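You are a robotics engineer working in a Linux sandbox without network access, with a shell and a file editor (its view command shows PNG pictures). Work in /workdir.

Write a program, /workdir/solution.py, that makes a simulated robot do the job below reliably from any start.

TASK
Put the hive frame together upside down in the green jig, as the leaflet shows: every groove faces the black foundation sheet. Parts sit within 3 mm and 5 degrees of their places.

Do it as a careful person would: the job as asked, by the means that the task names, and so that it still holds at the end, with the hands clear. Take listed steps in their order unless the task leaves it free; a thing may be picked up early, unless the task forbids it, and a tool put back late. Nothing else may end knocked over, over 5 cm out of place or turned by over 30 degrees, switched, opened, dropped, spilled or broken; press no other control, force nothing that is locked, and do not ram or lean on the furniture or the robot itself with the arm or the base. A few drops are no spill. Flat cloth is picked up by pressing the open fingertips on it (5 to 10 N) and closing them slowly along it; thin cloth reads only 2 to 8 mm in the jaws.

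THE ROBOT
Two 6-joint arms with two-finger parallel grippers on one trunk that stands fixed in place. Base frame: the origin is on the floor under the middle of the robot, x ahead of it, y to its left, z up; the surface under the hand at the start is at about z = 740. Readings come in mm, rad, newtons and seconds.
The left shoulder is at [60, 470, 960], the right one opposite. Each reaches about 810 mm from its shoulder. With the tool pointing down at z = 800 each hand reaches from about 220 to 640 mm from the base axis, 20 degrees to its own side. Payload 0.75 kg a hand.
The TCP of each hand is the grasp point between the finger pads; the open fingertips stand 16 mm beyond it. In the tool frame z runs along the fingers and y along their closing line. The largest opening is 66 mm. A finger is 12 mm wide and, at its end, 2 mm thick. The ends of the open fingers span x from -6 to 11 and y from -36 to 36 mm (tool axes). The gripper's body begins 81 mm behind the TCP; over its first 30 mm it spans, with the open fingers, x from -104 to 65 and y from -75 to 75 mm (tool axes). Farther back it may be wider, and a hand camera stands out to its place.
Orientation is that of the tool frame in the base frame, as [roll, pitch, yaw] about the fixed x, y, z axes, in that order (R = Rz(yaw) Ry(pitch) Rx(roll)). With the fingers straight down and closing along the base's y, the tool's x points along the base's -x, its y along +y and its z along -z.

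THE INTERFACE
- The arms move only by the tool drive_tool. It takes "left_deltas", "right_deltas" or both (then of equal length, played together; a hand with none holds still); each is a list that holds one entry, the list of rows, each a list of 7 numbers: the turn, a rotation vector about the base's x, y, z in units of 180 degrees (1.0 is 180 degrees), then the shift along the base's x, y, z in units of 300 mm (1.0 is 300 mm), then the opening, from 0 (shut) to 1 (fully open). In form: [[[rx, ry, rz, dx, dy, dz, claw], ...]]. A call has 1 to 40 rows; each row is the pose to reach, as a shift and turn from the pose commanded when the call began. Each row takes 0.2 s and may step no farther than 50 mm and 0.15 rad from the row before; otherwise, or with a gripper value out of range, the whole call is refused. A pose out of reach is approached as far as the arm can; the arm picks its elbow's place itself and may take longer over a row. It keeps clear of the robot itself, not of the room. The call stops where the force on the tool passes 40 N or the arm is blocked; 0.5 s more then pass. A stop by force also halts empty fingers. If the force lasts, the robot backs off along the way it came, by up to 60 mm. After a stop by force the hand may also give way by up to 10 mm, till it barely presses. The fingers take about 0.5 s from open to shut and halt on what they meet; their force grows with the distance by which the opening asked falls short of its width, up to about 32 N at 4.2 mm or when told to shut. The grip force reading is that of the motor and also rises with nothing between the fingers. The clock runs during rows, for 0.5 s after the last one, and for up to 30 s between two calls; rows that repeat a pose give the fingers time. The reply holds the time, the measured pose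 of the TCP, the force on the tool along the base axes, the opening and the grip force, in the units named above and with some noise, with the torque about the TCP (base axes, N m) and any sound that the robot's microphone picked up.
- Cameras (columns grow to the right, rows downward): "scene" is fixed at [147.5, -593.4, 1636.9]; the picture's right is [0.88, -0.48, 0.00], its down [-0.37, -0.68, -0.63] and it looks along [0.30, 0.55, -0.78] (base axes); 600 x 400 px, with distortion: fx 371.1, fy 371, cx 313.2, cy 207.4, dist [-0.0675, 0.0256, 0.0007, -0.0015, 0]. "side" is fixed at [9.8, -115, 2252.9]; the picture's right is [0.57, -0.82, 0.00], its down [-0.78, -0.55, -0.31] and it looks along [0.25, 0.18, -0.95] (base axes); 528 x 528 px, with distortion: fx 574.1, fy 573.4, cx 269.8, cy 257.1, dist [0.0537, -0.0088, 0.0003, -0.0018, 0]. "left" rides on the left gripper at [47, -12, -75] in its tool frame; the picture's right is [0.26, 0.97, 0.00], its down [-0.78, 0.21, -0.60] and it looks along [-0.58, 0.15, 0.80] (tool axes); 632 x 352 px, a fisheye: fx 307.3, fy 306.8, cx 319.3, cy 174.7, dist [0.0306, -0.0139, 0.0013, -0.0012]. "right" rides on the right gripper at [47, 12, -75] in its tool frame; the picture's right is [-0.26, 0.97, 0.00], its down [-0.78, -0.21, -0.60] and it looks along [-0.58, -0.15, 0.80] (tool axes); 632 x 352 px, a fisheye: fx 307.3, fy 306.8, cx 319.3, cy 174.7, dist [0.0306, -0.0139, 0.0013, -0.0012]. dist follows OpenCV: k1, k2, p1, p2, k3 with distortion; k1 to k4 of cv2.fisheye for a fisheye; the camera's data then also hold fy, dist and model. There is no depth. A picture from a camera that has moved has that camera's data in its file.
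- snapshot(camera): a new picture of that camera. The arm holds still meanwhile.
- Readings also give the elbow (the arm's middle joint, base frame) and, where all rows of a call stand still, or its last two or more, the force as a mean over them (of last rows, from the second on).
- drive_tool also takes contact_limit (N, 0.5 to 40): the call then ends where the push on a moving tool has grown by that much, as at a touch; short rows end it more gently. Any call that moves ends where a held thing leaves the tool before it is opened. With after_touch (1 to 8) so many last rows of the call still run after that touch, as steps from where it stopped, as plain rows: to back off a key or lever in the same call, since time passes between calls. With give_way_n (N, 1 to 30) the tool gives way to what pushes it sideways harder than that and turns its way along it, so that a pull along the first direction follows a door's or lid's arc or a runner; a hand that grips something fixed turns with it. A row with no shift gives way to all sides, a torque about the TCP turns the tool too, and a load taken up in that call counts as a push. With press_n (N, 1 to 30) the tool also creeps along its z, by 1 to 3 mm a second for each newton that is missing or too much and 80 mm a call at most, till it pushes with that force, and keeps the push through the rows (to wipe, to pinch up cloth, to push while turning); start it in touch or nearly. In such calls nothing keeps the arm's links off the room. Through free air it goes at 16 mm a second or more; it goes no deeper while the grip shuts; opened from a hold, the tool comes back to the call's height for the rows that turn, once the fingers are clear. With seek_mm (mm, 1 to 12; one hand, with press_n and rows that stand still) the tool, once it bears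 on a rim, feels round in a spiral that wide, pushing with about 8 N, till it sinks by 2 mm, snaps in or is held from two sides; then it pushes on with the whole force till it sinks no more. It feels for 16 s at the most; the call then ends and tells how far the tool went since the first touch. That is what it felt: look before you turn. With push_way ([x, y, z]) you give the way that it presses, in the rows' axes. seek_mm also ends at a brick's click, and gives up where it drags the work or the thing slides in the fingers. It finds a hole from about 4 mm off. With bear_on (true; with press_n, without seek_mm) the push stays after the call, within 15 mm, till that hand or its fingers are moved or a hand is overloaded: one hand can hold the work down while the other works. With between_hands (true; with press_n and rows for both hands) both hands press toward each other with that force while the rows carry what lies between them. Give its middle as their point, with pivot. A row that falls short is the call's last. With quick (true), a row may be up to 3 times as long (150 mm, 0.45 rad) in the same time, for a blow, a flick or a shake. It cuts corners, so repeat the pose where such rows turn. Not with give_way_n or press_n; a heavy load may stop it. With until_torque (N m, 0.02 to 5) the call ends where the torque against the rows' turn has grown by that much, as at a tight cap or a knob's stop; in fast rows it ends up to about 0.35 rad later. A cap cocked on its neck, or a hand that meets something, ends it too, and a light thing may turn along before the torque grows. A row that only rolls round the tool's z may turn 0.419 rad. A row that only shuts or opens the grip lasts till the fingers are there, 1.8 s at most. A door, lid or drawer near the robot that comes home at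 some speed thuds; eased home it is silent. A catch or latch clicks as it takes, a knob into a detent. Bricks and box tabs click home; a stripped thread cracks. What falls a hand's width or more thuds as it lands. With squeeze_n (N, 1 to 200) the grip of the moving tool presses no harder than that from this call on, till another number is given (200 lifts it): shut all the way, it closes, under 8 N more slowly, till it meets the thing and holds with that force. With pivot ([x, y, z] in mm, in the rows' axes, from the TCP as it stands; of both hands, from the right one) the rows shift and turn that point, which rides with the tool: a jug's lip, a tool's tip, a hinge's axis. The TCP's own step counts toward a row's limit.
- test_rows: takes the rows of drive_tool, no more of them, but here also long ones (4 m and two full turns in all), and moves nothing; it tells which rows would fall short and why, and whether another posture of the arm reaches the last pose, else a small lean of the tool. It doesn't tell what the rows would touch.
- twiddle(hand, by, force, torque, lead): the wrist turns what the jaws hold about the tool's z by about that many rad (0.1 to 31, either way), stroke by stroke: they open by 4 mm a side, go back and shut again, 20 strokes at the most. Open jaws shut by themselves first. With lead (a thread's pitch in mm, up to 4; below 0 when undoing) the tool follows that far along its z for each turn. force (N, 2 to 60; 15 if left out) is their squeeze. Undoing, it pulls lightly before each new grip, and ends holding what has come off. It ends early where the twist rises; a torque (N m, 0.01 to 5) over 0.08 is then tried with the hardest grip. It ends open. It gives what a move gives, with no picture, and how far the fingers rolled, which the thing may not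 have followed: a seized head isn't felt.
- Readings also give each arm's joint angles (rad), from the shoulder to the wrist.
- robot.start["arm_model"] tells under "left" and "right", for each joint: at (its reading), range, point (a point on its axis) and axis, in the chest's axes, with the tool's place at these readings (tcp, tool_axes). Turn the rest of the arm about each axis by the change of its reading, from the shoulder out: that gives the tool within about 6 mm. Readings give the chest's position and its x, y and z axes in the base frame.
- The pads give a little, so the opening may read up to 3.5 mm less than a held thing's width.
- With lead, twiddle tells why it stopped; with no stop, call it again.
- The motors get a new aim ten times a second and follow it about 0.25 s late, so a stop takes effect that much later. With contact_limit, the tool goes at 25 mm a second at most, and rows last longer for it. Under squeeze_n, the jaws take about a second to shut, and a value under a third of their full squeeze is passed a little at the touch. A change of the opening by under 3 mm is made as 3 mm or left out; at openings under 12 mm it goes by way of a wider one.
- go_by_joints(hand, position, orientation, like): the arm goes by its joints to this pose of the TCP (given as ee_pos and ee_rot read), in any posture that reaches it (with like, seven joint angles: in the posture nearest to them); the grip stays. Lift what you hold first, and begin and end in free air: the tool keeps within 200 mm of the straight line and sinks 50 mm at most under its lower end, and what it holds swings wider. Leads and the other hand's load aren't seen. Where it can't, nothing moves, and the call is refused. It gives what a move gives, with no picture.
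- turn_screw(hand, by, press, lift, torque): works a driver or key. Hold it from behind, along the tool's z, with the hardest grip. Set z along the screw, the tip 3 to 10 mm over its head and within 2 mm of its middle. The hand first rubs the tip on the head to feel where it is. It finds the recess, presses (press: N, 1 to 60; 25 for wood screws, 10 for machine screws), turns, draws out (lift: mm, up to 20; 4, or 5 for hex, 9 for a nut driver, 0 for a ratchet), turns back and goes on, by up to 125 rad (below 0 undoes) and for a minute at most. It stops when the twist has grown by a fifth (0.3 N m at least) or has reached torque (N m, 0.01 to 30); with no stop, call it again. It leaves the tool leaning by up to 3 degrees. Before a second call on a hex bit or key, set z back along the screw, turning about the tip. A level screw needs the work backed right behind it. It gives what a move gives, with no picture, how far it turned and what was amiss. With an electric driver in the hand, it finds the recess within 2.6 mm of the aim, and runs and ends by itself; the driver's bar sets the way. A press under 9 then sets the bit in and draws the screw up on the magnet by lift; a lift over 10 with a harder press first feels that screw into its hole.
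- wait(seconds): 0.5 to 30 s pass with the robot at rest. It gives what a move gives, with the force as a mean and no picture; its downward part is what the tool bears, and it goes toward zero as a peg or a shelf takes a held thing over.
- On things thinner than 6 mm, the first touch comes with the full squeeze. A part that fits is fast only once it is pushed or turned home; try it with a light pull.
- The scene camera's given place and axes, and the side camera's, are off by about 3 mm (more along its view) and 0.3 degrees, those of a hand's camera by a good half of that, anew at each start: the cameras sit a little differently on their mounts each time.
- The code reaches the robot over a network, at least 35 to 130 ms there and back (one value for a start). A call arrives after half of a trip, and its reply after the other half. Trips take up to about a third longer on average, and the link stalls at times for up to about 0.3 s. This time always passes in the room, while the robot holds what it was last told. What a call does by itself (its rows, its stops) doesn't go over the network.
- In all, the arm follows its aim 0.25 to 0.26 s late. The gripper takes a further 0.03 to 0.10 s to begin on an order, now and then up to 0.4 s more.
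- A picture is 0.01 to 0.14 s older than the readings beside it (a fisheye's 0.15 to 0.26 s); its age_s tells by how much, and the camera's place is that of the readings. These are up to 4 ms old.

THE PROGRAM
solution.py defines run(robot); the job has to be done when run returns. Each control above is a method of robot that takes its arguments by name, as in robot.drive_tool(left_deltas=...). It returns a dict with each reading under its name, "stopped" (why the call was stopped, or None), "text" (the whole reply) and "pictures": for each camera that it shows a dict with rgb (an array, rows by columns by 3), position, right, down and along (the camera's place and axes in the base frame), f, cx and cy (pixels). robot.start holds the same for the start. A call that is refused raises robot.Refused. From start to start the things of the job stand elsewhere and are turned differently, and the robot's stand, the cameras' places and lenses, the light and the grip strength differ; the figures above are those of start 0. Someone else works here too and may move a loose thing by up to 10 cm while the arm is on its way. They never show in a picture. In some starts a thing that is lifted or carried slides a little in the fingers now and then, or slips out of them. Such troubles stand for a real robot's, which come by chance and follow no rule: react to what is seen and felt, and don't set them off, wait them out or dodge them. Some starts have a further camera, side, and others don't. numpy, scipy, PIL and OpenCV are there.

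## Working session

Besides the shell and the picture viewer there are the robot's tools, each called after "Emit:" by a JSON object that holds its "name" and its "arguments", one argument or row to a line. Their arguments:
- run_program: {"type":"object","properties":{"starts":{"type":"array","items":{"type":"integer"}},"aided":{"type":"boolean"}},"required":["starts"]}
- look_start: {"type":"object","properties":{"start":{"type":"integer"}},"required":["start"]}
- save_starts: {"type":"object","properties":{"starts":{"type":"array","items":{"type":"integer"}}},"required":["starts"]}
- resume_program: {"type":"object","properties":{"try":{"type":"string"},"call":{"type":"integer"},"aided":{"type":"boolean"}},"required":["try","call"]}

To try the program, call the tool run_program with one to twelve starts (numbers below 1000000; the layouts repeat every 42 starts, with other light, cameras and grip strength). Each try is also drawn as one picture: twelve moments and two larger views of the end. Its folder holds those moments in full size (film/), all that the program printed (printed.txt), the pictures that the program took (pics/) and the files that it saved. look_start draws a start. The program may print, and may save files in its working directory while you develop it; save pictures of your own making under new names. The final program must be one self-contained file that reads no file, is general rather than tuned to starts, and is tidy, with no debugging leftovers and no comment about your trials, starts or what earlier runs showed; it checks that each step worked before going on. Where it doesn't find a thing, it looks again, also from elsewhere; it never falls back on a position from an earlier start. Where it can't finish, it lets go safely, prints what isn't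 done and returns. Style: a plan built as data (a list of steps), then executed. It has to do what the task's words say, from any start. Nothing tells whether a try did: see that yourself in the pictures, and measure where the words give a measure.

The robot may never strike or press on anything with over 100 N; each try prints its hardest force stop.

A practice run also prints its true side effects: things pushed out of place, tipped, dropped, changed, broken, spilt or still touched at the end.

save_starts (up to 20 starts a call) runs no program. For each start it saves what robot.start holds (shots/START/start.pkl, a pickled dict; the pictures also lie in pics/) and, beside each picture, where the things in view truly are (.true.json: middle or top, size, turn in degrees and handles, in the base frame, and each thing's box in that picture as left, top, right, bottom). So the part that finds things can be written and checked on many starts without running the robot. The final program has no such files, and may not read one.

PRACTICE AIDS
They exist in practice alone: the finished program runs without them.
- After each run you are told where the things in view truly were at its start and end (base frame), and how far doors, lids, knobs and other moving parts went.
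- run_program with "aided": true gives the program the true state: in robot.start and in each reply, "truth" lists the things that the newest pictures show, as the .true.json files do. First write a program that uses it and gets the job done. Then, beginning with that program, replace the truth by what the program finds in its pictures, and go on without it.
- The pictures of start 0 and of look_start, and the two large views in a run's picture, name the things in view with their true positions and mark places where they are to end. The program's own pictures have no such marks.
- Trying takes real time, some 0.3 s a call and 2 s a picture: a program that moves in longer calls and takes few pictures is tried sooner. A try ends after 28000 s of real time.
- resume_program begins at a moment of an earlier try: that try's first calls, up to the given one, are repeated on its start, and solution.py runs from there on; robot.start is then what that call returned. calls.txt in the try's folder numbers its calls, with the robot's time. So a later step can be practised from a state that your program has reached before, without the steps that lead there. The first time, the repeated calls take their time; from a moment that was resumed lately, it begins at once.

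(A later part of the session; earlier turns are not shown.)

```bash
cd /workdir; cat src/a_geometry.py src/b_shapes.py
```

```text
"""Put a hive frame together upside down in its jig.

Models of the jig and the parts are fitted to the edges in the hand cameras' pictures. One Kalman filter keeps the
places of all things together with the errors of both arms. Grasps, hand-overs, views and paths are searched for
in that model, and the free hand watches each part go in. Lengths are in mm, angles in rad.
"""
import copy
import itertools
from collections import namedtuple
from operator import itemgetter

import cv2
import numpy as np
from scipy.ndimage import map_coordinates
from scipy.sparse.csgraph import dijkstra
from scipy.spatial import ConvexHull
from scipy.spatial.transform import Rotation

TABLE_Z = 740.0
UP = np.array([0.0, 0.0, 1.0])
X, Y, Z = range(3)
first = itemgetter(0)


class Setback(Exception):
    """A move did not work out; the step starts afresh from what the cameras show."""


# ---------------------------------------------------------------------------------------------------------------------
# Poses: 4 x 4 matrices, singly or in stacks. A twist is a rotation vector followed by a shift.

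def norm(v):
    return np.linalg.norm(v, axis=-1)


def unit(v):
    return v / (norm(v)[..., None] + 1e-12)


def shrunk(v, by):
    return unit(v) * max(norm(v) - by, 0)


def about(axis, angle):
    i, j = (axis + 1) % 3, (axis + 2) % 3
    R = np.zeros(np.shape(angle) + (3, 3))
    R[..., axis, axis] = 1
    R[..., i, i] = R[..., j, j] = np.cos(angle)
    R[..., j, i] = np.sin(angle)
    R[..., i, j] = -np.sin(angle)
    return R


def pose(p=(0, 0, 0), R=np.eye(3)):
    T = np.zeros(np.broadcast_shapes(np.shape(p)[:-1], np.shape(R)[:-2]) + (4, 4))
    T[..., :3, :3], T[..., :3, 3], T[..., 3, 3] = R, p, 1
    return T


def lift(height):
    return pose(np.multiply.outer(height, UP))


def inv(T):
    R = np.swapaxes(T[..., :3, :3], -1, -2)
    return pose(-(R @ T[..., :3, 3:])[..., 0], R)


def apply(T, points):
    return np.asarray(points, float) @ np.swapaxes(T[..., :3, :3], -1, -2) + T[..., None, :3, 3]


def twist(x):
    return pose(x[..., 3:], Rotation.from_rotvec(np.array(x[..., :3])).as_matrix())


def untwist(T):
    return np.concatenate([Rotation.from_matrix(T[..., :3, :3]).as_rotvec(), T[..., :3, 3]], -1)


def adjoint(T):
    R = T[:3, :3]
    return np.block([[R, np.zeros((3, 3))], [np.cross(T[:3, 3], R.T).T, R]])


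def frame_along(z, x):
    """Axes whose z runs along the given z and whose x leans toward the given x."""
    z = unit(np.asarray(z, float))
    y = unit(np.cross(z, x))
    return np.stack([np.cross(y, z), y, np.broadcast_to(z, y.shape)], -1)


def spread(turn, shift, at=np.eye(4)):
    """Covariance of a body's twist, from deviations along the axes of a frame given in the body."""
    A = adjoint(at)
    return A @ np.diag(np.r_[np.ones(3) * turn, np.ones(3) * shift] ** 2) @ A.T


def point_jacobian(points):
    """How points of a body move with its twist."""
    turn = np.cross(np.eye(3), points[:, None]).transpose(0, 2, 1)
    return np.concatenate([turn, np.broadcast_to(np.eye(3), turn.shape)], -1)


# ---------------------------------------------------------------------------------------------------------------------
# The arms

HANDS = ("left", "right")
OTHER = {"left": "right", "right": "left"}
SIGN = {"left": -1, "right": 1}
UPPER_ARM, FOREARM, HAND_LENGTH, FULL_OPENING = np.array([59.5, 0, 300]), 300.0, 199.7, 66.0
STRAIGHT_ELBOW = np.arctan2(UPPER_ARM[X], UPPER_ARM[Z])
JOINT_LOW = np.array([-1.0, -1.2, STRAIGHT_ELBOW + 0.24, -2.9, 0.2, -2.9])
JOINT_HIGH = np.array([2.2, 1.17, 2.7, 2.9, 1.95, 2.9])


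def shoulder(hand):
    return np.array([60.0, -470.0 * SIGN[hand], 960.0])


def forward(hand, q):
    """The tool's pose at the joint angles q."""
    s = SIGN[hand]
    upper = about(Z, s * q[..., 0]) @ about(Y, q[..., 1])
    fore = upper @ about(Y, q[..., 2])
    R = fore @ about(Z, s * q[..., 3]) @ about(Y, q[..., 4]) @ about(Z, s * q[..., 5])
    return pose(shoulder(hand) + upper @ UPPER_ARM + fore[..., Z] * FOREARM + R[..., Z] * HAND_LENGTH, R)


def inverse(hand, T, least_bend=0.0):
    """The joint angles, elbow up and wrist bent forward, that come nearest to the tool pose T."""
    s, upper = SIGN[hand], norm(UPPER_ARM)
    wrist = T[..., :3, 3] - HAND_LENGTH * T[..., :3, Z] - shoulder(hand)
    cosine = (norm(wrist) ** 2 - upper ** 2 - FOREARM ** 2) / (2 * upper * FOREARM)
    bend = np.arccos(np.clip(cosine, -1, np.cos(least_bend)))
    swing = np.arctan2(wrist[..., Y], wrist[..., X])
    lean = (np.arctan2(norm(wrist[..., :2]), wrist[..., Z]) - STRAIGHT_ELBOW
            - np.arctan2(FOREARM * np.sin(bend), upper + FOREARM * np.cos(bend)))
    M = about(Y, -(lean + bend + STRAIGHT_ELBOW)) @ about(Z, -swing) @ T[..., :3, :3]
    return np.stack([s * swing, lean, bend + STRAIGHT_ELBOW, s * np.arctan2(M[..., 1, 2], M[..., 0, 2]),
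                     np.arccos(np.clip(M[..., 2, 2], -1, 1)), s * np.arctan2(M[..., 2, 1], -M[..., 2, 0])], -1)


def strain(q):
    """A cost for postures near the joints' limits, infinite beyond them."""
    room = np.minimum(q - JOINT_LOW, JOINT_HIGH - q)
    cost = (np.clip(1 - room / [0.3, 0.15, 0.55, 0.3, 0.35, 0.3], 0, 1) ** 2 * [1, 1, 1.5, 1, 1, 1]).sum(-1)
    return np.where(room.min(-1) > 0, cost, np.inf)


def jacobian(hand, q):
    return untwist(inv(forward(hand, q)) @ forward(hand, q + 1e-5 * np.eye(6))).T * 1e5


def gravity_lever(hand, q):
    """The lever of the hand's weight on each joint, in forearm lengths."""
    heights = (forward(hand, q[..., None, :] + 1e-4 * np.eye(7, 6)) @ [0, 0, -100, 1])[..., Z]
    return (heights[..., 6:] - heights[..., :6]) * 1e4 / FOREARM


# ---------------------------------------------------------------------------------------------------------------------
# Balls (x, y, z, radius) stand in for the arms when clearances and lines of sight are worked out.

BODY_BALLS = np.array(
    [(0, y, -89, 19) for y in (-60, -40, 40, 60)] + [(x, y, -90, 20) for x in (-21, 21) for y in (-25, 0, 25)]
    + [(50, y, -82, 18) for y in (-12, 12)] + [(-50, 0, -110, 18), (0, 0, -125, 36), (0, 0, -160, 44)]
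    + [(x, y, z, 22) for x, z in ((-92, -106), (-98, -122), (-78, -120)) for y in (-6, 6)], float)


def finger_balls(opening):
    balls = []
    for z in (15, 10, 4, -3, -11, -20, -30, -41, -52, -64):
        taper = min(1.0, (17 - z) / 60)
        r = 1.5 + 10 * taper
        across = np.linspace(-3 - 21 * taper + r, 9 + 19 * taper - r, 3)
        balls += [(x, side * (opening / 2 + r), z, r) for x in across for side in (1, -1)]
    return np.array(balls)


def gripper_balls(opening):
    return np.vstack([finger_balls(opening), BODY_BALLS])


def moved(T, balls):
    centres = apply(T, balls[:, :3])
    return np.concatenate([centres, np.broadcast_to(balls[:, 3:], centres.shape[:-1] + (1,))], -1)


def arm_balls(hand, q, on_tool):
    """The given balls on the tool, and those of the arm's links, at the joint angles q."""
    T = forward(hand, q)
    wrist = T[..., :3, 3] - HAND_LENGTH * T[..., :3, Z]
    elbow = shoulder(hand) + about(Z, SIGN[hand] * q[..., 0]) @ about(Y, q[..., 1]) @ UPPER_ARM
    centres = np.stack([wrist + (elbow - wrist) * t for t in np.linspace(0, 1, 6)]
                       + [elbow + (shoulder(hand) - elbow) * t for t in (0.2, 0.4)], -2)
    links = np.concatenate([centres, np.full(centres.shape[:-1] + (1,), 52.0)], -1)
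    return np.concatenate([moved(T, on_tool), links], -2)


def box_distance(points, boxes):
    beyond = np.maximum(boxes[..., 0, :] - points, points - boxes[..., 1, :])
    return norm(np.maximum(beyond, 0)) + np.minimum(beyond.max(-1), 0)


def gaps(balls, solids):
    """Each ball's distance from a list of (pose, boxes), up to 40 mm."""
    gap = np.full(balls.shape[:-1], 40.0)
    for T, boxes in solids:
        local, r = (balls[..., :3] - T[:3, 3]) @ T[:3, :3], balls[..., 3]
        near = box_distance(local, np.array([boxes[:, 0].min(0), boxes[:, 1].max(0)])) - r < gap
        gap[near] = np.minimum(gap[near], box_distance(local[near][:, None], boxes).min(1) - r[near])
    return gap


def ball_gaps(balls, others):
    """Each ball's distance from the nearest of the others."""
    a, b = balls[..., :3], np.swapaxes(others[..., :3], -1, -2)
    square = (a * a).sum(-1)[..., None] + (b * b).sum(-2)[..., None, :] - 2 * a @ b
    return (np.sqrt(np.maximum(square, 0)) - others[..., None, :, 3]).min(-1) - balls[..., 3]


def behind_balls(points, balls, margin=2.5):
    """Which points are hidden by the balls from an eye at the origin."""
    centres = balls[..., :3]
    along = unit(points) @ np.swapaxes(centres, -1, -2)
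    inside = ((balls[..., 3] + margin) ** 2 - (centres * centres).sum(-1))[..., None, :] + along ** 2
    return ((inside > 0) & (along > 0) & (along - np.sqrt(np.maximum(inside, 0)) < norm(points)[..., None])).any(-1)


def behind_boxes(eyes, points, solids, spare=22.0):
    """Which points are hidden from which eyes by boxes that lie farther than `spare` in front of the point."""
    hidden = np.zeros((len(eyes), len(points)), bool)
    for T, boxes in solids:
        origin = apply(inv(T), eyes)[:, None]
        way = apply(inv(T), points) - origin + 1e-9
        for low, high in boxes:
            a, b = (low - origin) / way, (high - origin) / way
            enter, leave = np.minimum(a, b).max(-1), np.maximum(a, b).min(-1)
            hidden |= (enter < leave) & (leave > 0) & (enter < 1 - spare / norm(way))
    return hidden


# ---------------------------------------------------------------------------------------------------------------------
# The things, each a union of convex pieces

GREEN, BROWN, PALE, DARK, WHITE, PALE_ON_WHITE = range(6)


class Shape:
    """A solid with points along its edges, for fitting to pictures, and boxes, for clearances."""

    def __init__(self, pieces, one_box=False, spacing=2.5):
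        self.colours = np.array([colour for colour, _ in pieces])
        boxes = np.array([[corners.min(0), corners.max(0)] for _, corners in pieces])
        self.low, self.high = boxes[:, 0].min(0), boxes[:, 1].max(0)
        self.middle, self.size = (self.low + self.high) / 2, self.high - self.low
        self.thin_axis, self.wide_axis, self.long_axis = np.argsort(self.size)
        self.boxes = np.array([[self.low, self.high]]) if one_box else boxes
        faces, points, tangents = [], [], []
        for _, corners in pieces:
            planes = ConvexHull(corners).equations
            planes = planes[np.unique(np.round(planes, 4) + 0.0, axis=0, return_index=True)[1]]
            faces.append(planes)
            on = np.abs(corners @ planes[:, :3].T + planes[:, 3]) < 1e-4
            for i, j in itertools.combinations(range(len(corners)), 2):
                if (on[i] & on[j]).sum() >= 2:
                    edge = corners[j] - corners[i]
                    count = max(1, round(norm(edge) / spacing))
                    points += [corners[i] + edge * (k + 0.5) / count for k in range(count)]
                    tangents += [unit(edge)] * count
        most = max(map(len, faces))
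        self.planes = np.array([np.vstack([planes] + [planes[:1]] * (most - len(planes))) for planes in faces])
        self.points, self.tangents = self._true_edges(np.array(points), np.array(tangents))

    def _true_edges(self, points, tangents):
        """Leave out the seams where pieces meet in a flat face or inside the solid."""
        angles = (np.arange(36) + 0.37) * np.pi / 18
        circle = 0.12 * np.stack([np.cos(angles), np.sin(angles)])
        ring = points[:, None] + (frame_along(tangents, [0.31, 0.57, 0.76])[..., :2] @ circle).transpose(0, 2, 1)
        filled = np.zeros(ring.shape[:2], bool)
        for planes in self.planes:
            filled |= (ring @ planes[:, :3].T + planes[:, 3]).max(-1) < 0
        keep = np.flatnonzero((filled.sum(1) < 36) & (np.abs(filled.sum(1) - 18) > 1))
        keep = keep[np.sort(np.unique(np.round(points[keep] * 2) + 0.0, axis=0, return_index=True)[1])]
        return points[keep], tangents[keep]

    def cast(self, origins, rays):
        """The distance along each ray to the solid, and the colour and normal of the face that it meets."""
        depth, colour, normal = np.full(len(rays), np.inf), np.full(len(rays), -1), np.zeros((len(rays), 3))
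        origins, rays = np.broadcast_to(origins, rays.shape), rays + 1e-9
        a, b = (self.low - origins) / rays, (self.high - origins) / rays
        near = np.flatnonzero(np.maximum(a, b).min(1) > np.maximum(np.minimum(a, b).max(1), 0))
        planes, shape = self.planes.reshape(-1, 4), (len(near),) + self.planes.shape[:2]
        slope = (rays[near] @ planes[:, :3].T).reshape(shape)
        cross = -(origins[near] @ planes[:, :3].T + planes[:, 3]).reshape(shape) / slope
        entries = np.where(slope < 0, cross, -np.inf)
        enter = entries.max(2)
        enter[(enter > np.where(slope < 0, np.inf, cross).min(2)) | (enter < 0)] = np.inf
        row, piece = np.arange(len(near)), enter.argmin(1)
        depth[near], colour[near] = enter[row, piece], self.colours[piece]
        normal[near] = self.planes[piece, entries[row, piece].argmax(1), :3]
        return depth, colour, normal

    def is_edge_on(self, T):
        """Whether little of the solid faces an eye in whose frame it has the pose T."""
        areas = 1 / self.size
        return np.abs(unit(inv(T)[:3, 3] - self.middle)) @ areas < 0.22 * areas.max()

    def grid(self, spacing):
        axes = [np.linspace(a, b, int(np.ceil((b - a) / spacing)) + 1) for a, b in zip(self.low, self.high)]
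        return np.array(list(itertools.product(*axes)))


def cast(scene, rays, origins=np.zeros((1, 3))):
    """The first of a list of (shape, pose) that each ray meets: distance, colour, normal and its index."""
    depth, normal = np.full(len(rays), np.inf), np.zeros((len(rays), 3))
    colour, index = np.full(len(rays), -1), np.full(len(rays), -1)
    for k, (shape, T) in enumerate(scene):
        d, c, n = shape.cast(apply(inv(T), origins), rays @ T[:3, :3])
        hit = d < depth
        depth[hit], colour[hit], normal[hit], index[hit] = d[hit], c[hit], n[hit] @ T[:3, :3].T, k
    return depth, colour, normal, index


def box(xs, ys, zs):
    return np.array(list(itertools.product(xs, ys, zs)), float)


def prism(xz, ys):
    return np.array([(x, y, z) for x, z in xz for y in ys], float)


def mirrored(corners, *axes):
    copies = [corners]
    for axis in axes:
        copies += [c * (1 - 2 * np.eye(3)[axis]) for c in copies]
    return copies


def painted(colour, pieces):
    return [(colour, corners) for corners in pieces]


PLATE_HEIGHT, POST_HEIGHT, SLOT_X = 14.0, 53.5, 97.8
LUG_HEIGHT, NOTCH_Z, END_HEIGHT, SHEET_Z = 9.5, 149.5, 159.0, 12.5


def jig_shape():
    """Origin in the middle of the plate's top, x along it."""
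    pieces = [(GREEN, box((-150, 150), (-50, 50), (-PLATE_HEIGHT, 0)))]
    for back, front, tip in ((80.25, 92.25, 89.4), (115.3, 103.4, 106.2)):
        post = np.vstack([box((back, front), (14.6, 27.8), (0,)), box((back, tip), (16.1, 27.8), (POST_HEIGHT,)),
                          [(front, 14.6, 47), (front, 27.8, 47), (back, 14.6, 47)]])
        pieces += painted(BROWN, mirrored(post, X, Y))
    stop = prism([(121.3, 0), (132.8, 0), (132.8, 13.7), (123.4, 13.7), (121.3, 8)], (-14.5, 14.5))
    return Shape(pieces + painted(BROWN, mirrored(stop, X)))


def top_bar_shape():
    """Lying as in the jig, the groove on top."""
    pieces = [box((-92.5, 92.5), (-13.5, 13.5), (0, SHEET_Z))]
    pieces += mirrored(box((-92.5, 92.5), (2.6, 13.5), (SHEET_Z, 18.7)), Y)
    pieces += mirrored(box((92.5, 103.4), (-10.6, 10.6), (0, LUG_HEIGHT)), X)
    pieces += mirrored(box((103.4, 120.65), (-13.5, 13.5), (0, LUG_HEIGHT)), X)
    return Shape(painted(PALE, pieces), one_box=True)


def bottom_bar_shape():
    """Lying as in the jig, the groove underneath."""
    pieces = [box((-92.2, 92.2), (-12.6, 12.6), (4.7, 9.5))] + mirrored(box((-92.2, 92.2), (2.8, 12.6), (0, 4.7)), Y)
    pieces += mirrored(box((92.2, 103.1), (-9.4, 9.4), (4.7, 9.5)), X)
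    pieces += mirrored(box((92.2, 103.1), (2.8, 9.4), (0, 4.7)), X, Y)
    return Shape(painted(PALE, pieces), one_box=True)


def end_bar_shape():
    """Standing on its fork, x across its width, the groove on the -y face."""
    faces = (-4.8, 4.8)
    outlines = [[(13.2, 0), (17.5, 0), (17.5, LUG_HEIGHT), (11.3, LUG_HEIGHT), (11.3, 3.5)],
                [(2.1, LUG_HEIGHT), (17.5, LUG_HEIGHT), (17.5, 58.3), (14.2, 66), (2.1, 66)],
                [(2.1, 66), (14.2, 66), (14.2, NOTCH_Z), (5.4, NOTCH_Z), (2.1, 143.3)],
                [(9.9, NOTCH_Z), (14.2, NOTCH_Z), (14.2, END_HEIGHT), (11.6, END_HEIGHT), (9.9, 155.5)]]
    pieces = [half for outline in outlines for half in mirrored(prism(outline, faces), X)]
    return Shape(painted(PALE, pieces + [box((-5.4, 5.4), (-1.7, 4.8), (LUG_HEIGHT, NOTCH_Z))]), one_box=True)


def sheet_shape():
    """Standing on a long edge, along x."""
    half = [(91.6, 0), (95.5, 3.9), (95.5, 137.1), (91.6, 141)]
    return Shape([(DARK, prism(half + [(-x, z) for x, z in half], (-1.5, 1.5)))])


def rest_shape():
    rails = mirrored(box((67.5, 76), (-48.6, 48.6), (8.7, 20)), X)
    return Shape(painted(BROWN, [box((-90, 90), (-55, 55), (0, 8.7))] + rails))


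def rack_shape():
    pieces = [box((-100, 100), (-60, 60), (0, 10))]
    for side in (1, -1):
        pieces += mirrored(box((35, 65), (-30 + side * 5.2, -30 + side * 8.6), (10, 40)), X)
        pieces += mirrored(box((51.2, 62.2), (35 + side * 3, 35 + side * 9), (10, 41)), X)
    return Shape(painted(BROWN, pieces))


def leaflet_shape():
    """The leaning panel, from its foot up along z."""
    shape = Shape([(WHITE, box((-210, 210), (0, 4), (0, 304)))], spacing=8)
    shape.boxes = shape.boxes + [(-10, -6, 0), (10, 100, 10)]
    return shape


SHAPES = {"jig": jig_shape(), "leaflet": leaflet_shape(), "rest": rest_shape(), "rack": rack_shape(),
          "top bar": top_bar_shape(), "bottom bar": bottom_bar_shape(), "sheet": sheet_shape()}
END_BARS = ("end bar A", "end bar B")
SHAPES.update(dict.fromkeys(END_BARS, end_bar_shape()))

# Things that are looked for together, each with its pose over the table in the group's frame.
GROUPS = {
    "jig": {"jig": lift(PLATE_HEIGHT)},
    "leaflet": {"leaflet": pose(R=about(X, -0.51))},
    "rest": {"rest": pose(), "top bar": pose((0, -30, 20)), "bottom bar": pose((0, 30, 20))},
    "rack": {"rack": pose(), "end bar A": pose((-50, -30, 10)), "end bar B": pose((50, -30, 10)),
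             "sheet": pose((0, 35, 10))},
}

# Where the parts belong, in the jig's frame.
PLACES = {"top bar": pose(), "sheet": lift(SHEET_Z), "bottom bar": lift(NOTCH_Z),
          "end bar A": pose((SLOT_X, 0, 0), about(Z, -np.pi / 2)),
          "end bar B": pose((-SLOT_X, 0, 0), about(Z, np.pi / 2))}

# The table, the robot's stand and trunk and the neighbouring work place; then the room that unseen things may take up.
FURNITURE = (np.eye(4), np.array([[(-2000, -2000, 0), (2000, 2000, TABLE_Z)], [(-900, -900, 0), (195, 900, 840)],
                                  [(-900, -220, 0), (50, 220, 1600)], [(0, -2000, 0), (2000, -585, 860)],
                                  [(0, -2000, 0), (2000, -495, 765)]], float))
UNSEEN = (np.eye(4), np.array([[(290, -700, 0), (2000, 600, 915)], [(640, -700, 0), (2000, 600, 1010)]], float))


def turned(shape, axis, angle=np.pi):
    """A turn of a part about its middle."""
    return pose(shape.middle) @ pose(R=about(axis, angle)) @ pose(-shape.middle)


def rolled(shape, angle):
    return turned(shape, shape.long_axis, angle)


def lying_poses(shape):
    """The ways in which a part may lie on the table, but for a half turn about its length."""
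    axes = np.eye(3)
    return [lift(shape.size[up] / 2) @ pose(R=frame_along(axes[up], axes[shape.long_axis]).T) @ pose(-shape.middle)
            for up in (shape.thin_axis, shape.wide_axis) if shape.size[up] < 1.6 * shape.size.min()]


FINGER_ROOM = 15.0
BAR_SKEWS = (0, -0.1, 0.1, -0.2, 0.2, -0.3, 0.3)
Grasps = namedtuple("Grasps", "tool width cost")
Kind = namedtuple("Kind", "grasps symmetries tips gate caught drops rolls skews groove")
Groove = namedtuple("Groove", "facing half_length")


def pick_out(rows, which):
    return type(rows)(*(column[which] for column in rows))


def grasp_set(shape, pinches, weight):
    """Tool poses on a part from (closing axis, width, cost, contact points). Shallow and lopsided grips cost more."""
    sets = []
    for axis, width, least, contacts in pinches:
        sides = frame_along(np.eye(3)[axis], np.eye(3)[(axis + 1) % 3]) @ about(Z, np.arange(36) * np.pi / 18)
        turns = np.concatenate([sides @ about(X, np.pi / 2), sides @ about(X, -np.pi / 2)])
        opened = gripper_balls(width + FINGER_ROOM)
        for contact, (short, cost) in itertools.product(contacts, ((2, 0), (8, 0.15), (13, 0.8), (15, 1.8))):
            T = pose(contact, turns) @ lift(-short)
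            gap = gaps(moved(T, opened), [(np.eye(4), shape.boxes)])
            T = T[(gap.min(1) > 2) & (gap[:, -len(BODY_BALLS):].min(1) > 10)]
            cost += least + weight * (norm(contact - shape.middle) / 60) ** 2
            sets.append((T, np.full(len(T), width), np.full(len(T), cost)))
    return Grasps(*map(np.concatenate, zip(*sets)))


def part_kind(name, pinches, weight, symmetry_axes, **rest):
    symmetries = [np.eye(4)] + [turned(SHAPES[name], axis) for axis in symmetry_axes]
    return Kind(grasp_set(SHAPES[name], pinches, weight), symmetries, **rest)


# tips: the points that go in first. gate: the height over the seat at which they enter. caught: the height from which
# the part slides home by itself. drops, rolls: how high and how aslant it may be let go where the hand can't do better.
# skews: how aslant the fingers may take it.
KINDS = {
    "top bar": part_kind(
        "top bar", [(Y, 27.0, 0, [(x, 0, 12) for x in range(-75, 76, 15)]),
                    (Z, 18.7, 0, [(x, 0, 9.4) for x in range(-60, 61, 30)])], 0.8, [Z],
        tips=np.array([(-105, 0, 0), (105, 0, 0.0)]), gate=POST_HEIGHT, caught=40,
        drops=(0, 6, 12, 18, 26, 34, 41, 46, 50), rolls=(0, -0.09, 0.09, -0.13, 0.13), skews=BAR_SKEWS,
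        groove=Groove(UP, 80)),
    "bottom bar": part_kind(
        "bottom bar", [(Y, 25.2, 0, [(x, 0, 5) for x in range(-75, 76, 15)]),
                       (Z, 9.5, 0, [(x, 0, 4.8) for x in range(-60, 61, 30)])], 0.5, [Z],
        tips=np.array([(-98, 0, 0), (98, 0, 0.0)]), gate=END_HEIGHT - NOTCH_Z, caught=4.5,
        drops=(0,), rolls=(0, -0.05, 0.05, -0.09, 0.09), skews=BAR_SKEWS, groove=Groove(-UP, 80)),
    "sheet": part_kind(
        "sheet", [(Y, 3.0, 0, [(x, 0, z) for x in (-82, -66, -45, -22, 0, 22, 45, 66, 82) for z in (13, 128)]
                   + [(x, 0, z) for x in (-82, 82) for z in (30, 50, 70.5, 91, 111)])], 0.4, [X, Y, Z],
        tips=np.array([(-94, 0, 0), (94, 0, 0.0)]), gate=END_HEIGHT - SHEET_Z, caught=70,
        drops=(0, 12, 24, 36, 50, 70, 90, 110), rolls=(0,), skews=(0, -0.08, 0.08), groove=None),
}
KINDS.update(dict.fromkeys(END_BARS, part_kind(
    END_BARS[0], [(Y, 9.6, 0, [(0, 0, z) for z in range(26, 140, 16)]),
                  (X, 28.4, 0.6, [(0, 0, z) for z in range(80, 141, 20)]),
                  (X, 35.0, 0.6, [(0, 0, 22), (0, 0, 42)])], 0.15, [],
    tips=np.array([(-12, 0, 0), (12, 0, 0.0)]), gate=POST_HEIGHT, caught=4.5,
    drops=(0,), rolls=(0, -0.04, 0.04), skews=BAR_SKEWS, groove=Groove(np.array([0, -1.0, 0]), 55))))
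```

```bash
cd /workdir; cat src/e_plan.py src/d_belief.py
```

```text
# ---------------------------------------------------------------------------------------------------------------------
# Searching for paths, grasps, hand-overs and views. Joint angles here are true ones, not readings.

JOINT_WEIGHT = np.array([1.0, 1.0, 0.8, 0.4, 0.4, 0.25])
STAND_OFF, LEAD_IN, PATH_GAP = 50.0, 34.0, 18.0
HAND_OVER_COST, DROP_COST, ROLL_COST, SKEW_COST = 1.2, 2.0, 75.0, 0.6
Way = namedtuple("Way", "cost symmetry roll drop")


def travel(a, b):
    return norm((a - b) * JOINT_WEIGHT)


def joint_line(hand, a, b, step):
    """Evenly spaced postures after a up to b, such that the tool moves by about `step` from one to the next."""
    T = forward(hand, np.linspace(a, b, 9))
    moves = untwist(inv(T[:-1]) @ T[1:])
    count = 8 * max(norm(moves[:, 3:]).max(), 260 * norm(moves[:, :3]).max()) / step
    return np.linspace(a, b, int(count) + 2)[1:]


def find_path(hand, start, goal, on_tool, solids, others, rng):
    """Postures to pass on the way to the goal, clear of the solids and the other balls; None if there is no way."""
    def clearance(q):
        balls = arm_balls(hand, q, on_tool)
        return balls[..., :3], np.minimum(gaps(balls, solids), ball_gaps(balls, others) - 10)

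    ends, end_gaps = clearance(np.array([start, goal]))

    def is_free(a, b):
        centres, gap = clearance(joint_line(hand, a, b, 16))
        allowed = (end_gaps[:, None] - 1.5 + 0.2 * norm(centres - ends[:, None])).min(0)
        return (gap >= np.minimum(allowed, PATH_GAP)).all()

    if is_free(start, goal):
        return [goal]
    vias = []
    for T in forward(hand, np.array([start, goal])):
        inward = unit((shoulder(hand) - T[:3, 3]) * [1, 1, 0])
        shifts = [up * UP + back * inward for up in (0, 40, 110, 190) for back in (0, 50, 130)][1:]
        vias += [inverse(hand, pose(shifts) @ T), inverse(hand, T @ lift([-50, -120]))]
    mixed = start + (goal - start) * rng.uniform(0, 1, (40, 6))
    mixed += rng.normal(size=(40, 6)) * [0.3, 0.25, 0.3, 0.3, 0.3, 0.3] + [0, -0.35, 0.1, 0, 0, 0]
    vias = np.vstack(vias + [mixed])
    vias = vias[np.isfinite(strain(vias))]
    nodes = np.vstack([start, goal, vias[clearance(vias)[1].min(1) > 6]])
    lengths, checked = travel(nodes[:, None], nodes) + 0.15, set()
    for _ in range(250):
        distances, before = dijkstra(lengths, indices=1, return_predecessors=True)
        if not np.isfinite(distances[0]):
            break
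        route = [0]
        while route[-1] != 1:
            route.append(before[route[-1]])
        for i, j in zip(route, route[1:]):
            if (i, j) not in checked and not is_free(nodes[i], nodes[j]):
                lengths[i, j] = lengths[j, i] = np.inf
                break
            checked.add((i, j))
        else:
            return list(nodes[route[1:]])
    return None


def stroke_cost(hand, stops, widths, solids):
    """What it costs to pass stacks of tool poses (stop, candidate) with the fingers just open around the widths."""
    q = inverse(hand, stops)
    strains = strain(q)
    cost = (strains.max(0) + strains.mean(0)) / 2
    cost[np.abs(np.diff(q, axis=0)).max((0, 2)) > 0.9] = np.inf
    for width in np.unique(widths):
        on_tool = gripper_balls(width + FINGER_ROOM)
        bulky = np.arange(len(on_tool) + 8) >= len(on_tool) - len(BODY_BALLS)
        tightest = np.full(len(cost), 40.0)
        for stop in q:
            some = np.isfinite(cost) & (widths == width) & (tightest > 0)
            gap = gaps(arm_balls(hand, stop[some], on_tool), solids) - np.where(bulky, 5, 1)
            tightest[some] = np.minimum(tightest[some], gap.min(1))
        cost += np.where(tightest > 0, np.clip(1 - tightest / 7, 0, 1) ** 2, np.inf)
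    return cost


def grasp_stops(tools, rise):
    """Backed off, at the part, and raised with it."""
    return np.stack([tools @ lift(-STAND_OFF), tools @ lift(-0.4 * STAND_OFF), tools]
                    + [lift(rise * share) @ tools for share in (0.25, 0.6, 1)])


def picking_ways(hand, part, T, grasps, rise, solids):
    """For each grasp, the least cost of taking the part from the pose T, and the skew that this needs."""
    shape, skews = SHAPES[part], np.array(KINDS[part].skews)
    costs = np.full((len(skews), len(grasps.cost)), np.inf)
    for k, skew in enumerate(skews):
        least = SKEW_COST * abs(skew) * norm(np.delete(shape.size, shape.long_axis)) / 2
        some = np.flatnonzero(costs.min(0) > least + 0.3)
        stops = grasp_stops(T @ rolled(shape, skew) @ grasps.tool[some], rise)
        costs[k, some] = least + stroke_cost(hand, stops, grasps.width[some], solids)
    return costs.min(0), skews[costs.argmin(0)]


def placing_ways(hand, part, seat, grasps, symmetries, solids):
    """For each grasp, the cheapest way to seat the part."""
    kind, best = KINDS[part], np.full((len(grasps.cost), 4), np.inf)
    for drop, roll, (k, symmetry) in itertools.product(kind.drops, kind.rolls, enumerate(symmetries)):
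        least = DROP_COST * drop / kind.caught + ROLL_COST * roll ** 2
        some = np.flatnonzero(best[:, 0] > least + 0.3)
        tools = lift(drop) @ seat @ rolled(SHAPES[part], roll) @ symmetry @ grasps.tool[some]
        cost = least + stroke_cost(hand, grasp_stops(tools, kind.gate + LEAD_IN - drop), grasps.width[some], solids)
        better = cost < best[some, 0]
        best[some[better], 0], best[some[better], 1:] = cost[better], (k, roll, drop)
    return Way(*best.T)


def varied_best(grasps, cost, count=70):
    """The cheapest grasps, leaving out those that are much like a cheaper one; the given cost is added to theirs."""
    total = grasps.cost + cost
    order = np.argsort(total)[:np.isfinite(total).sum()]
    tools = grasps.tool[order]
    key = np.round(np.hstack([tools[:, :3, 3] / 18, tools[:, :3, Z] * 2.5, tools[:, :3, X] * 0.7])) + 0.0
    order = order[np.sort(np.unique(key, axis=0, return_index=True)[1])[:count]]
    return Grasps(grasps.tool[order], grasps.width[order], total[order])


def gripper_gap(giver, taker):
    """How near two grippers on one part come while one arrives and the other leaves."""
    balls = [moved(g.tool @ lift([0, -22, -STAND_OFF]), gripper_balls(g.width + FINGER_ROOM)) for g in (giver, taker)]
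    return min(ball_gaps(balls[0], balls[1][0]).min(), ball_gaps(balls[1][1:], balls[0][0]).min())


def find_meeting(hand, giver, taker, shape, now, solids, rng):
    """A pose for the part at which the other hand can take it over, with its cost; None if there is none."""
    count = 2500
    turns = Rotation.random(count, random_state=rng).as_matrix()
    middles = rng.uniform((330, -130, 900), (470, 130, 1100), (count, 3))
    T = pose(middles, turns) @ pose(-shape.middle)
    cost, postures = 0.002 * (middles[:, Z] - 900), []
    for name, grasp in ((hand, giver), (OTHER[hand], taker)):
        tools = T @ grasp.tool
        q = inverse(name, np.stack([tools, tools @ lift(-STAND_OFF)]))
        twisting = np.abs((np.cross(middles - tools[:, :3, 3], UP) * tools[:, :3, Y]).sum(1))
        cost += strain(q).sum(0) + 0.25 * travel(q[0], now[name]) + 0.006 * twisting
        cost[np.abs(q[0] - q[1]).max(1) > 0.7] = np.inf
        postures.append((name, q, gripper_balls(FULL_OPENING)))
    for k in np.argsort(cost)[:min(25, np.isfinite(cost).sum())]:
        a, b = (arm_balls(name, q[:, k], on_tool) for name, q, on_tool in postures)
        part = moved(T[k], part_balls(shape))
        apart = min(ball_gaps(a[:, -8:], b).min(), ball_gaps(b[:, -8:], a).min())
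        if apart > 20 and min(gaps(balls, solids).min() for balls in (a, b, part)) > 25:
            return cost[k], T[k]
    return None


def find_hand_over(hand, givers, takers, shape, now, solids, rng):
    """The cheapest (cost, giver, taker, pose of the part) among the grasps of this hand and of the other."""
    facing = givers.tool[:, :3, Z] @ takers.tool[:, :3, Z].T
    costs = givers.cost[:, None] + takers.cost + HAND_OVER_COST + 0.8 * np.maximum(facing, 0)
    best, meetings = (np.inf, None, None, None), 0
    for i, j in zip(*np.unravel_index(np.argsort(costs, axis=None)[:2500], costs.shape)):
        if costs[i, j] > best[0] - 0.2 or meetings == 14:
            break
        giver, taker = pick_out(givers, i), pick_out(takers, j)
        gap = gripper_gap(giver, taker)
        cost = costs[i, j] + 0.05 * max(0, 26 - gap)
        if gap > 12 and cost < best[0] - 0.1:
            meetings += 1
            meeting = find_meeting(hand, giver, taker, shape, now, solids, rng)
            if meeting and cost + 0.3 * meeting[0] < best[0]:
                best = (cost + 0.3 * meeting[0], giver, taker, meeting[1])
    return best


def part_balls(shape):
    points = shape.grid(24)
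    return np.column_stack([points, np.full(len(points), 2.0)])


Sight = namedtuple("Sight", "points doubts distance facing", defaults=((120, 280), None))


def doubts_after(sight, eyes, seen):
    """The covariances of the sight's points after a picture from each of the eyes."""
    lines = sight.points - eyes[:, None]
    across = np.eye(3) - unit(lines)[..., None] * unit(lines)[..., None, :]
    sharpness = seen / (0.1 + 0.0014 * norm(lines)) ** 2
    return np.linalg.inv(np.linalg.inv(sight.doubts + 1e-3 * np.eye(3)) + across * sharpness[..., None, None])


def doubt_size(doubts):
    """Root mean square deviation; height counts less."""
    return np.sqrt((np.diagonal(doubts, axis1=-2, axis2=-1) @ [1, 1, 0.25]).mean(-1))


def rank_views(hand, lens, mount, sight, now, solids, blockers, keep_off, rng):
    """Postures, best first, from which the hand's camera sees the sight's points, with the doubts left after each."""
    count, on_tool = 5000, gripper_balls(FULL_OPENING)
    fingers = moved(inv(mount), finger_balls(FULL_OPENING))
    aims = lens.rays(rng.uniform(lens.size * [0.3, 0.15], lens.size * [0.7, 0.8], (400, 2)))
    aims = aims[~behind_balls(aims * 200, fingers, 9)]
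    aims = aims[rng.integers(len(aims), size=count)]
    targets = sight.points[rng.integers(len(sight.points), size=count)]
    targets += rng.integers(2, size=(count, 1)) * (sight.points.mean(0) - targets)
    back = unit(rng.normal(size=(count, 3)))
    back[:, Z] = np.abs(back[:, Z]) + 0.2
    eyes = targets + unit(back) * rng.uniform(*sight.distance, (count, 1))
    turns = frame_along(-back, rng.normal(size=(count, 3))) @ frame_along(aims, [1, 0, 0]).transpose(0, 2, 1)
    q = np.vstack([now, inverse(hand, pose(eyes, turns) @ inv(mount))])
    q = q[np.isfinite(strain(q))]
    cameras = forward(hand, q) @ mount
    eyes, local = cameras[:, :3, 3], apply(inv(cameras), sight.points)
    seen = lens.shows(lens.project(local), 25) & (local[..., Z] > 20) & ~behind_balls(local, fingers, 6)
    seen &= ~behind_balls(local, moved(inv(cameras), blockers), 4)
    seen &= ~behind_boxes(eyes, sight.points, [solid for solid in solids if solid is not UNSEEN])
    if sight.facing is not None:
        seen &= np.abs(unit(sight.points - eyes[:, None]) @ sight.facing) > 0.55
    after = doubts_after(sight, eyes, seen)
    cost = np.log(doubt_size(after)) + view_effort(q, now) + np.where(seen.any(1), 0, np.inf)
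    order = np.argsort(cost)[:min(400, np.isfinite(cost).sum())]
    order = order[gaps(arm_balls(hand, q[order], on_tool), solids).min(1) > 22]
    unlike = []
    for k in order:
        if len(unlike) < 12 and (norm(eyes[unlike] - eyes[k]) > 45).all():
            if ball_gaps(arm_balls(hand, q[k], on_tool), keep_off).min() > 32:
                unlike.append(k)
    return list(zip(q[unlike], after[unlike]))


def view_effort(q, now):
    return 0.08 * travel(q, now) + 0.1 * strain(q)


# ---------------------------------------------------------------------------------------------------------------------
# What is known: a Kalman filter over the arms' errors, the cameras' mounts and the things' poses

class Belief:
    """Each frame hangs on a parent (or the room) by a fixed pose and an uncertain twist."""

    WOBBLE = spread(0.003, 0.5)

    def __init__(self, frames):
        names = [(hand, part) for hand in HANDS for part in ("offset", "sag")] + list(HANDS) + list(frames)
        self.slot = {name: slice(6 * k, 6 * k + 6) for k, name in enumerate(names)}
        self.x, self.P = np.zeros(6 * len(names)), np.zeros((6 * len(names),) * 2)
        self.anchor, self.joints = {}, {}
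        for hand in HANDS:
            self.loosen((hand, "offset"), np.diag([0.025, 0.025, 0.03, 0.04, 0.04, 0.04]) ** 2)
            self.loosen((hand, "sag"), np.diag([0, 0.005, 0.008, 0.02, 0.02, 0]) ** 2)
            self.reset(hand, np.eye(4), self.WOBBLE)

    def reset(self, name, T, covariance, parent=None):
        slot = self.slot[name]
        self.anchor[name] = (parent, T)
        self.x[slot] = self.P[slot] = self.P[:, slot] = 0
        self.loosen(name, covariance)

    def loosen(self, name, covariance):
        self.P[self.slot[name], self.slot[name]] += covariance

    def set_joints(self, hand, q):
        """Take new readings; the part of the arm's error that has no model is forgotten as the arm moves."""
        travel = norm(q - self.joints.get(hand, q))
        keep, slot = np.exp(-travel / 0.5), self.slot[hand]
        self.joints[hand] = q
        self.x[slot] *= keep
        self.P[slot] *= keep
        self.P[:, slot] *= keep
        self.loosen(hand, (1 - keep ** 2) * self.WOBBLE)

    def joint_error(self, hand, q):
        return self.x[self.slot[hand, "offset"]] + self.x[self.slot[hand, "sag"]] * gravity_lever(hand, q)

    def true_joints(self, hand):
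        return self.joints[hand] + self.joint_error(hand, self.joints[hand])

    def joints_for(self, hand, T):
        """The true joint angles that put the tool at T."""
        return inverse(hand, T @ inv(twist(self.x[self.slot[hand]])))

    def frame(self, name):
        """A frame's pose, and how its twist depends on the state."""
        T, B = np.eye(4), np.zeros((6, len(self.x)))
        if name is None:
            return T, B
        parent, local = self.anchor[name]
        if name in HANDS:
            q = self.true_joints(name)
            T, J = forward(name, q), jacobian(name, q)
            B[:, self.slot[name, "offset"]], B[:, self.slot[name, "sag"]] = J, J * gravity_lever(name, q)
        else:
            T, B = self.frame(parent)
        local = local @ twist(self.x[self.slot[name]])
        B = adjoint(inv(local)) @ B
        B[:, self.slot[name]] += np.eye(6)
        return T @ local, B

    def pose(self, name):
        return self.frame(name)[0]

    def _between(self, base, name):
        (base_pose, base_B), (T, B) = self.frame(base), self.frame(name)
        T = inv(base_pose) @ T
        return T, B - adjoint(inv(T)) @ base_B

    def relative(self, base, name):
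        """The pose of one frame in another, and the covariance of its twist."""
        T, B = self._between(base, name)
        return T, B @ self.P @ B.T

    def doubt(self, base, name, points):
        """Covariances, along the room's axes, of where points of one frame lie relative to another."""
        J = self.pose(name)[:3, :3] @ point_jacobian(points)
        return J @ self.relative(base, name)[1] @ J.transpose(0, 2, 1)

    def hang(self, name, parent):
        """Let a frame ride on another parent from now on."""
        T, B = self._between(parent, name)
        change = np.eye(len(self.x))
        change[self.slot[name]] = B
        self.P = change @ self.P @ change.T
        self.anchor[name], self.x[self.slot[name]] = (parent, T), 0

    def shift(self, name, change):
        """Move a frame by a known amount, given in its own axes."""
        parent, local = self.anchor[name]
        slot, A = self.slot[name], adjoint(inv(change))
        self.anchor[name] = (parent, local @ twist(self.x[slot]) @ change)
        self.x[slot] = 0
        self.P[slot] = A @ self.P[slot]
        self.P[:, slot] = self.P[:, slot] @ A.T

    def update(self, base, name, measured, information, pull=np.zeros(6), noise=np.zeros((6, 6))):
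        """Take in a measurement of one frame's pose in another."""
        before = self.x.copy()
        for _ in range(3):
            T, B = self._between(base, name)
            miss = untwist(inv(measured) @ T) + B @ (before - self.x)
            gain = self.P @ B.T @ np.linalg.inv(np.eye(6) + information @ (B @ self.P @ B.T + noise))
            self.x = before + gain @ (pull - information @ miss)
        self.P -= gain @ information @ B @ self.P
        self.P = (self.P + self.P.T) / 2
```

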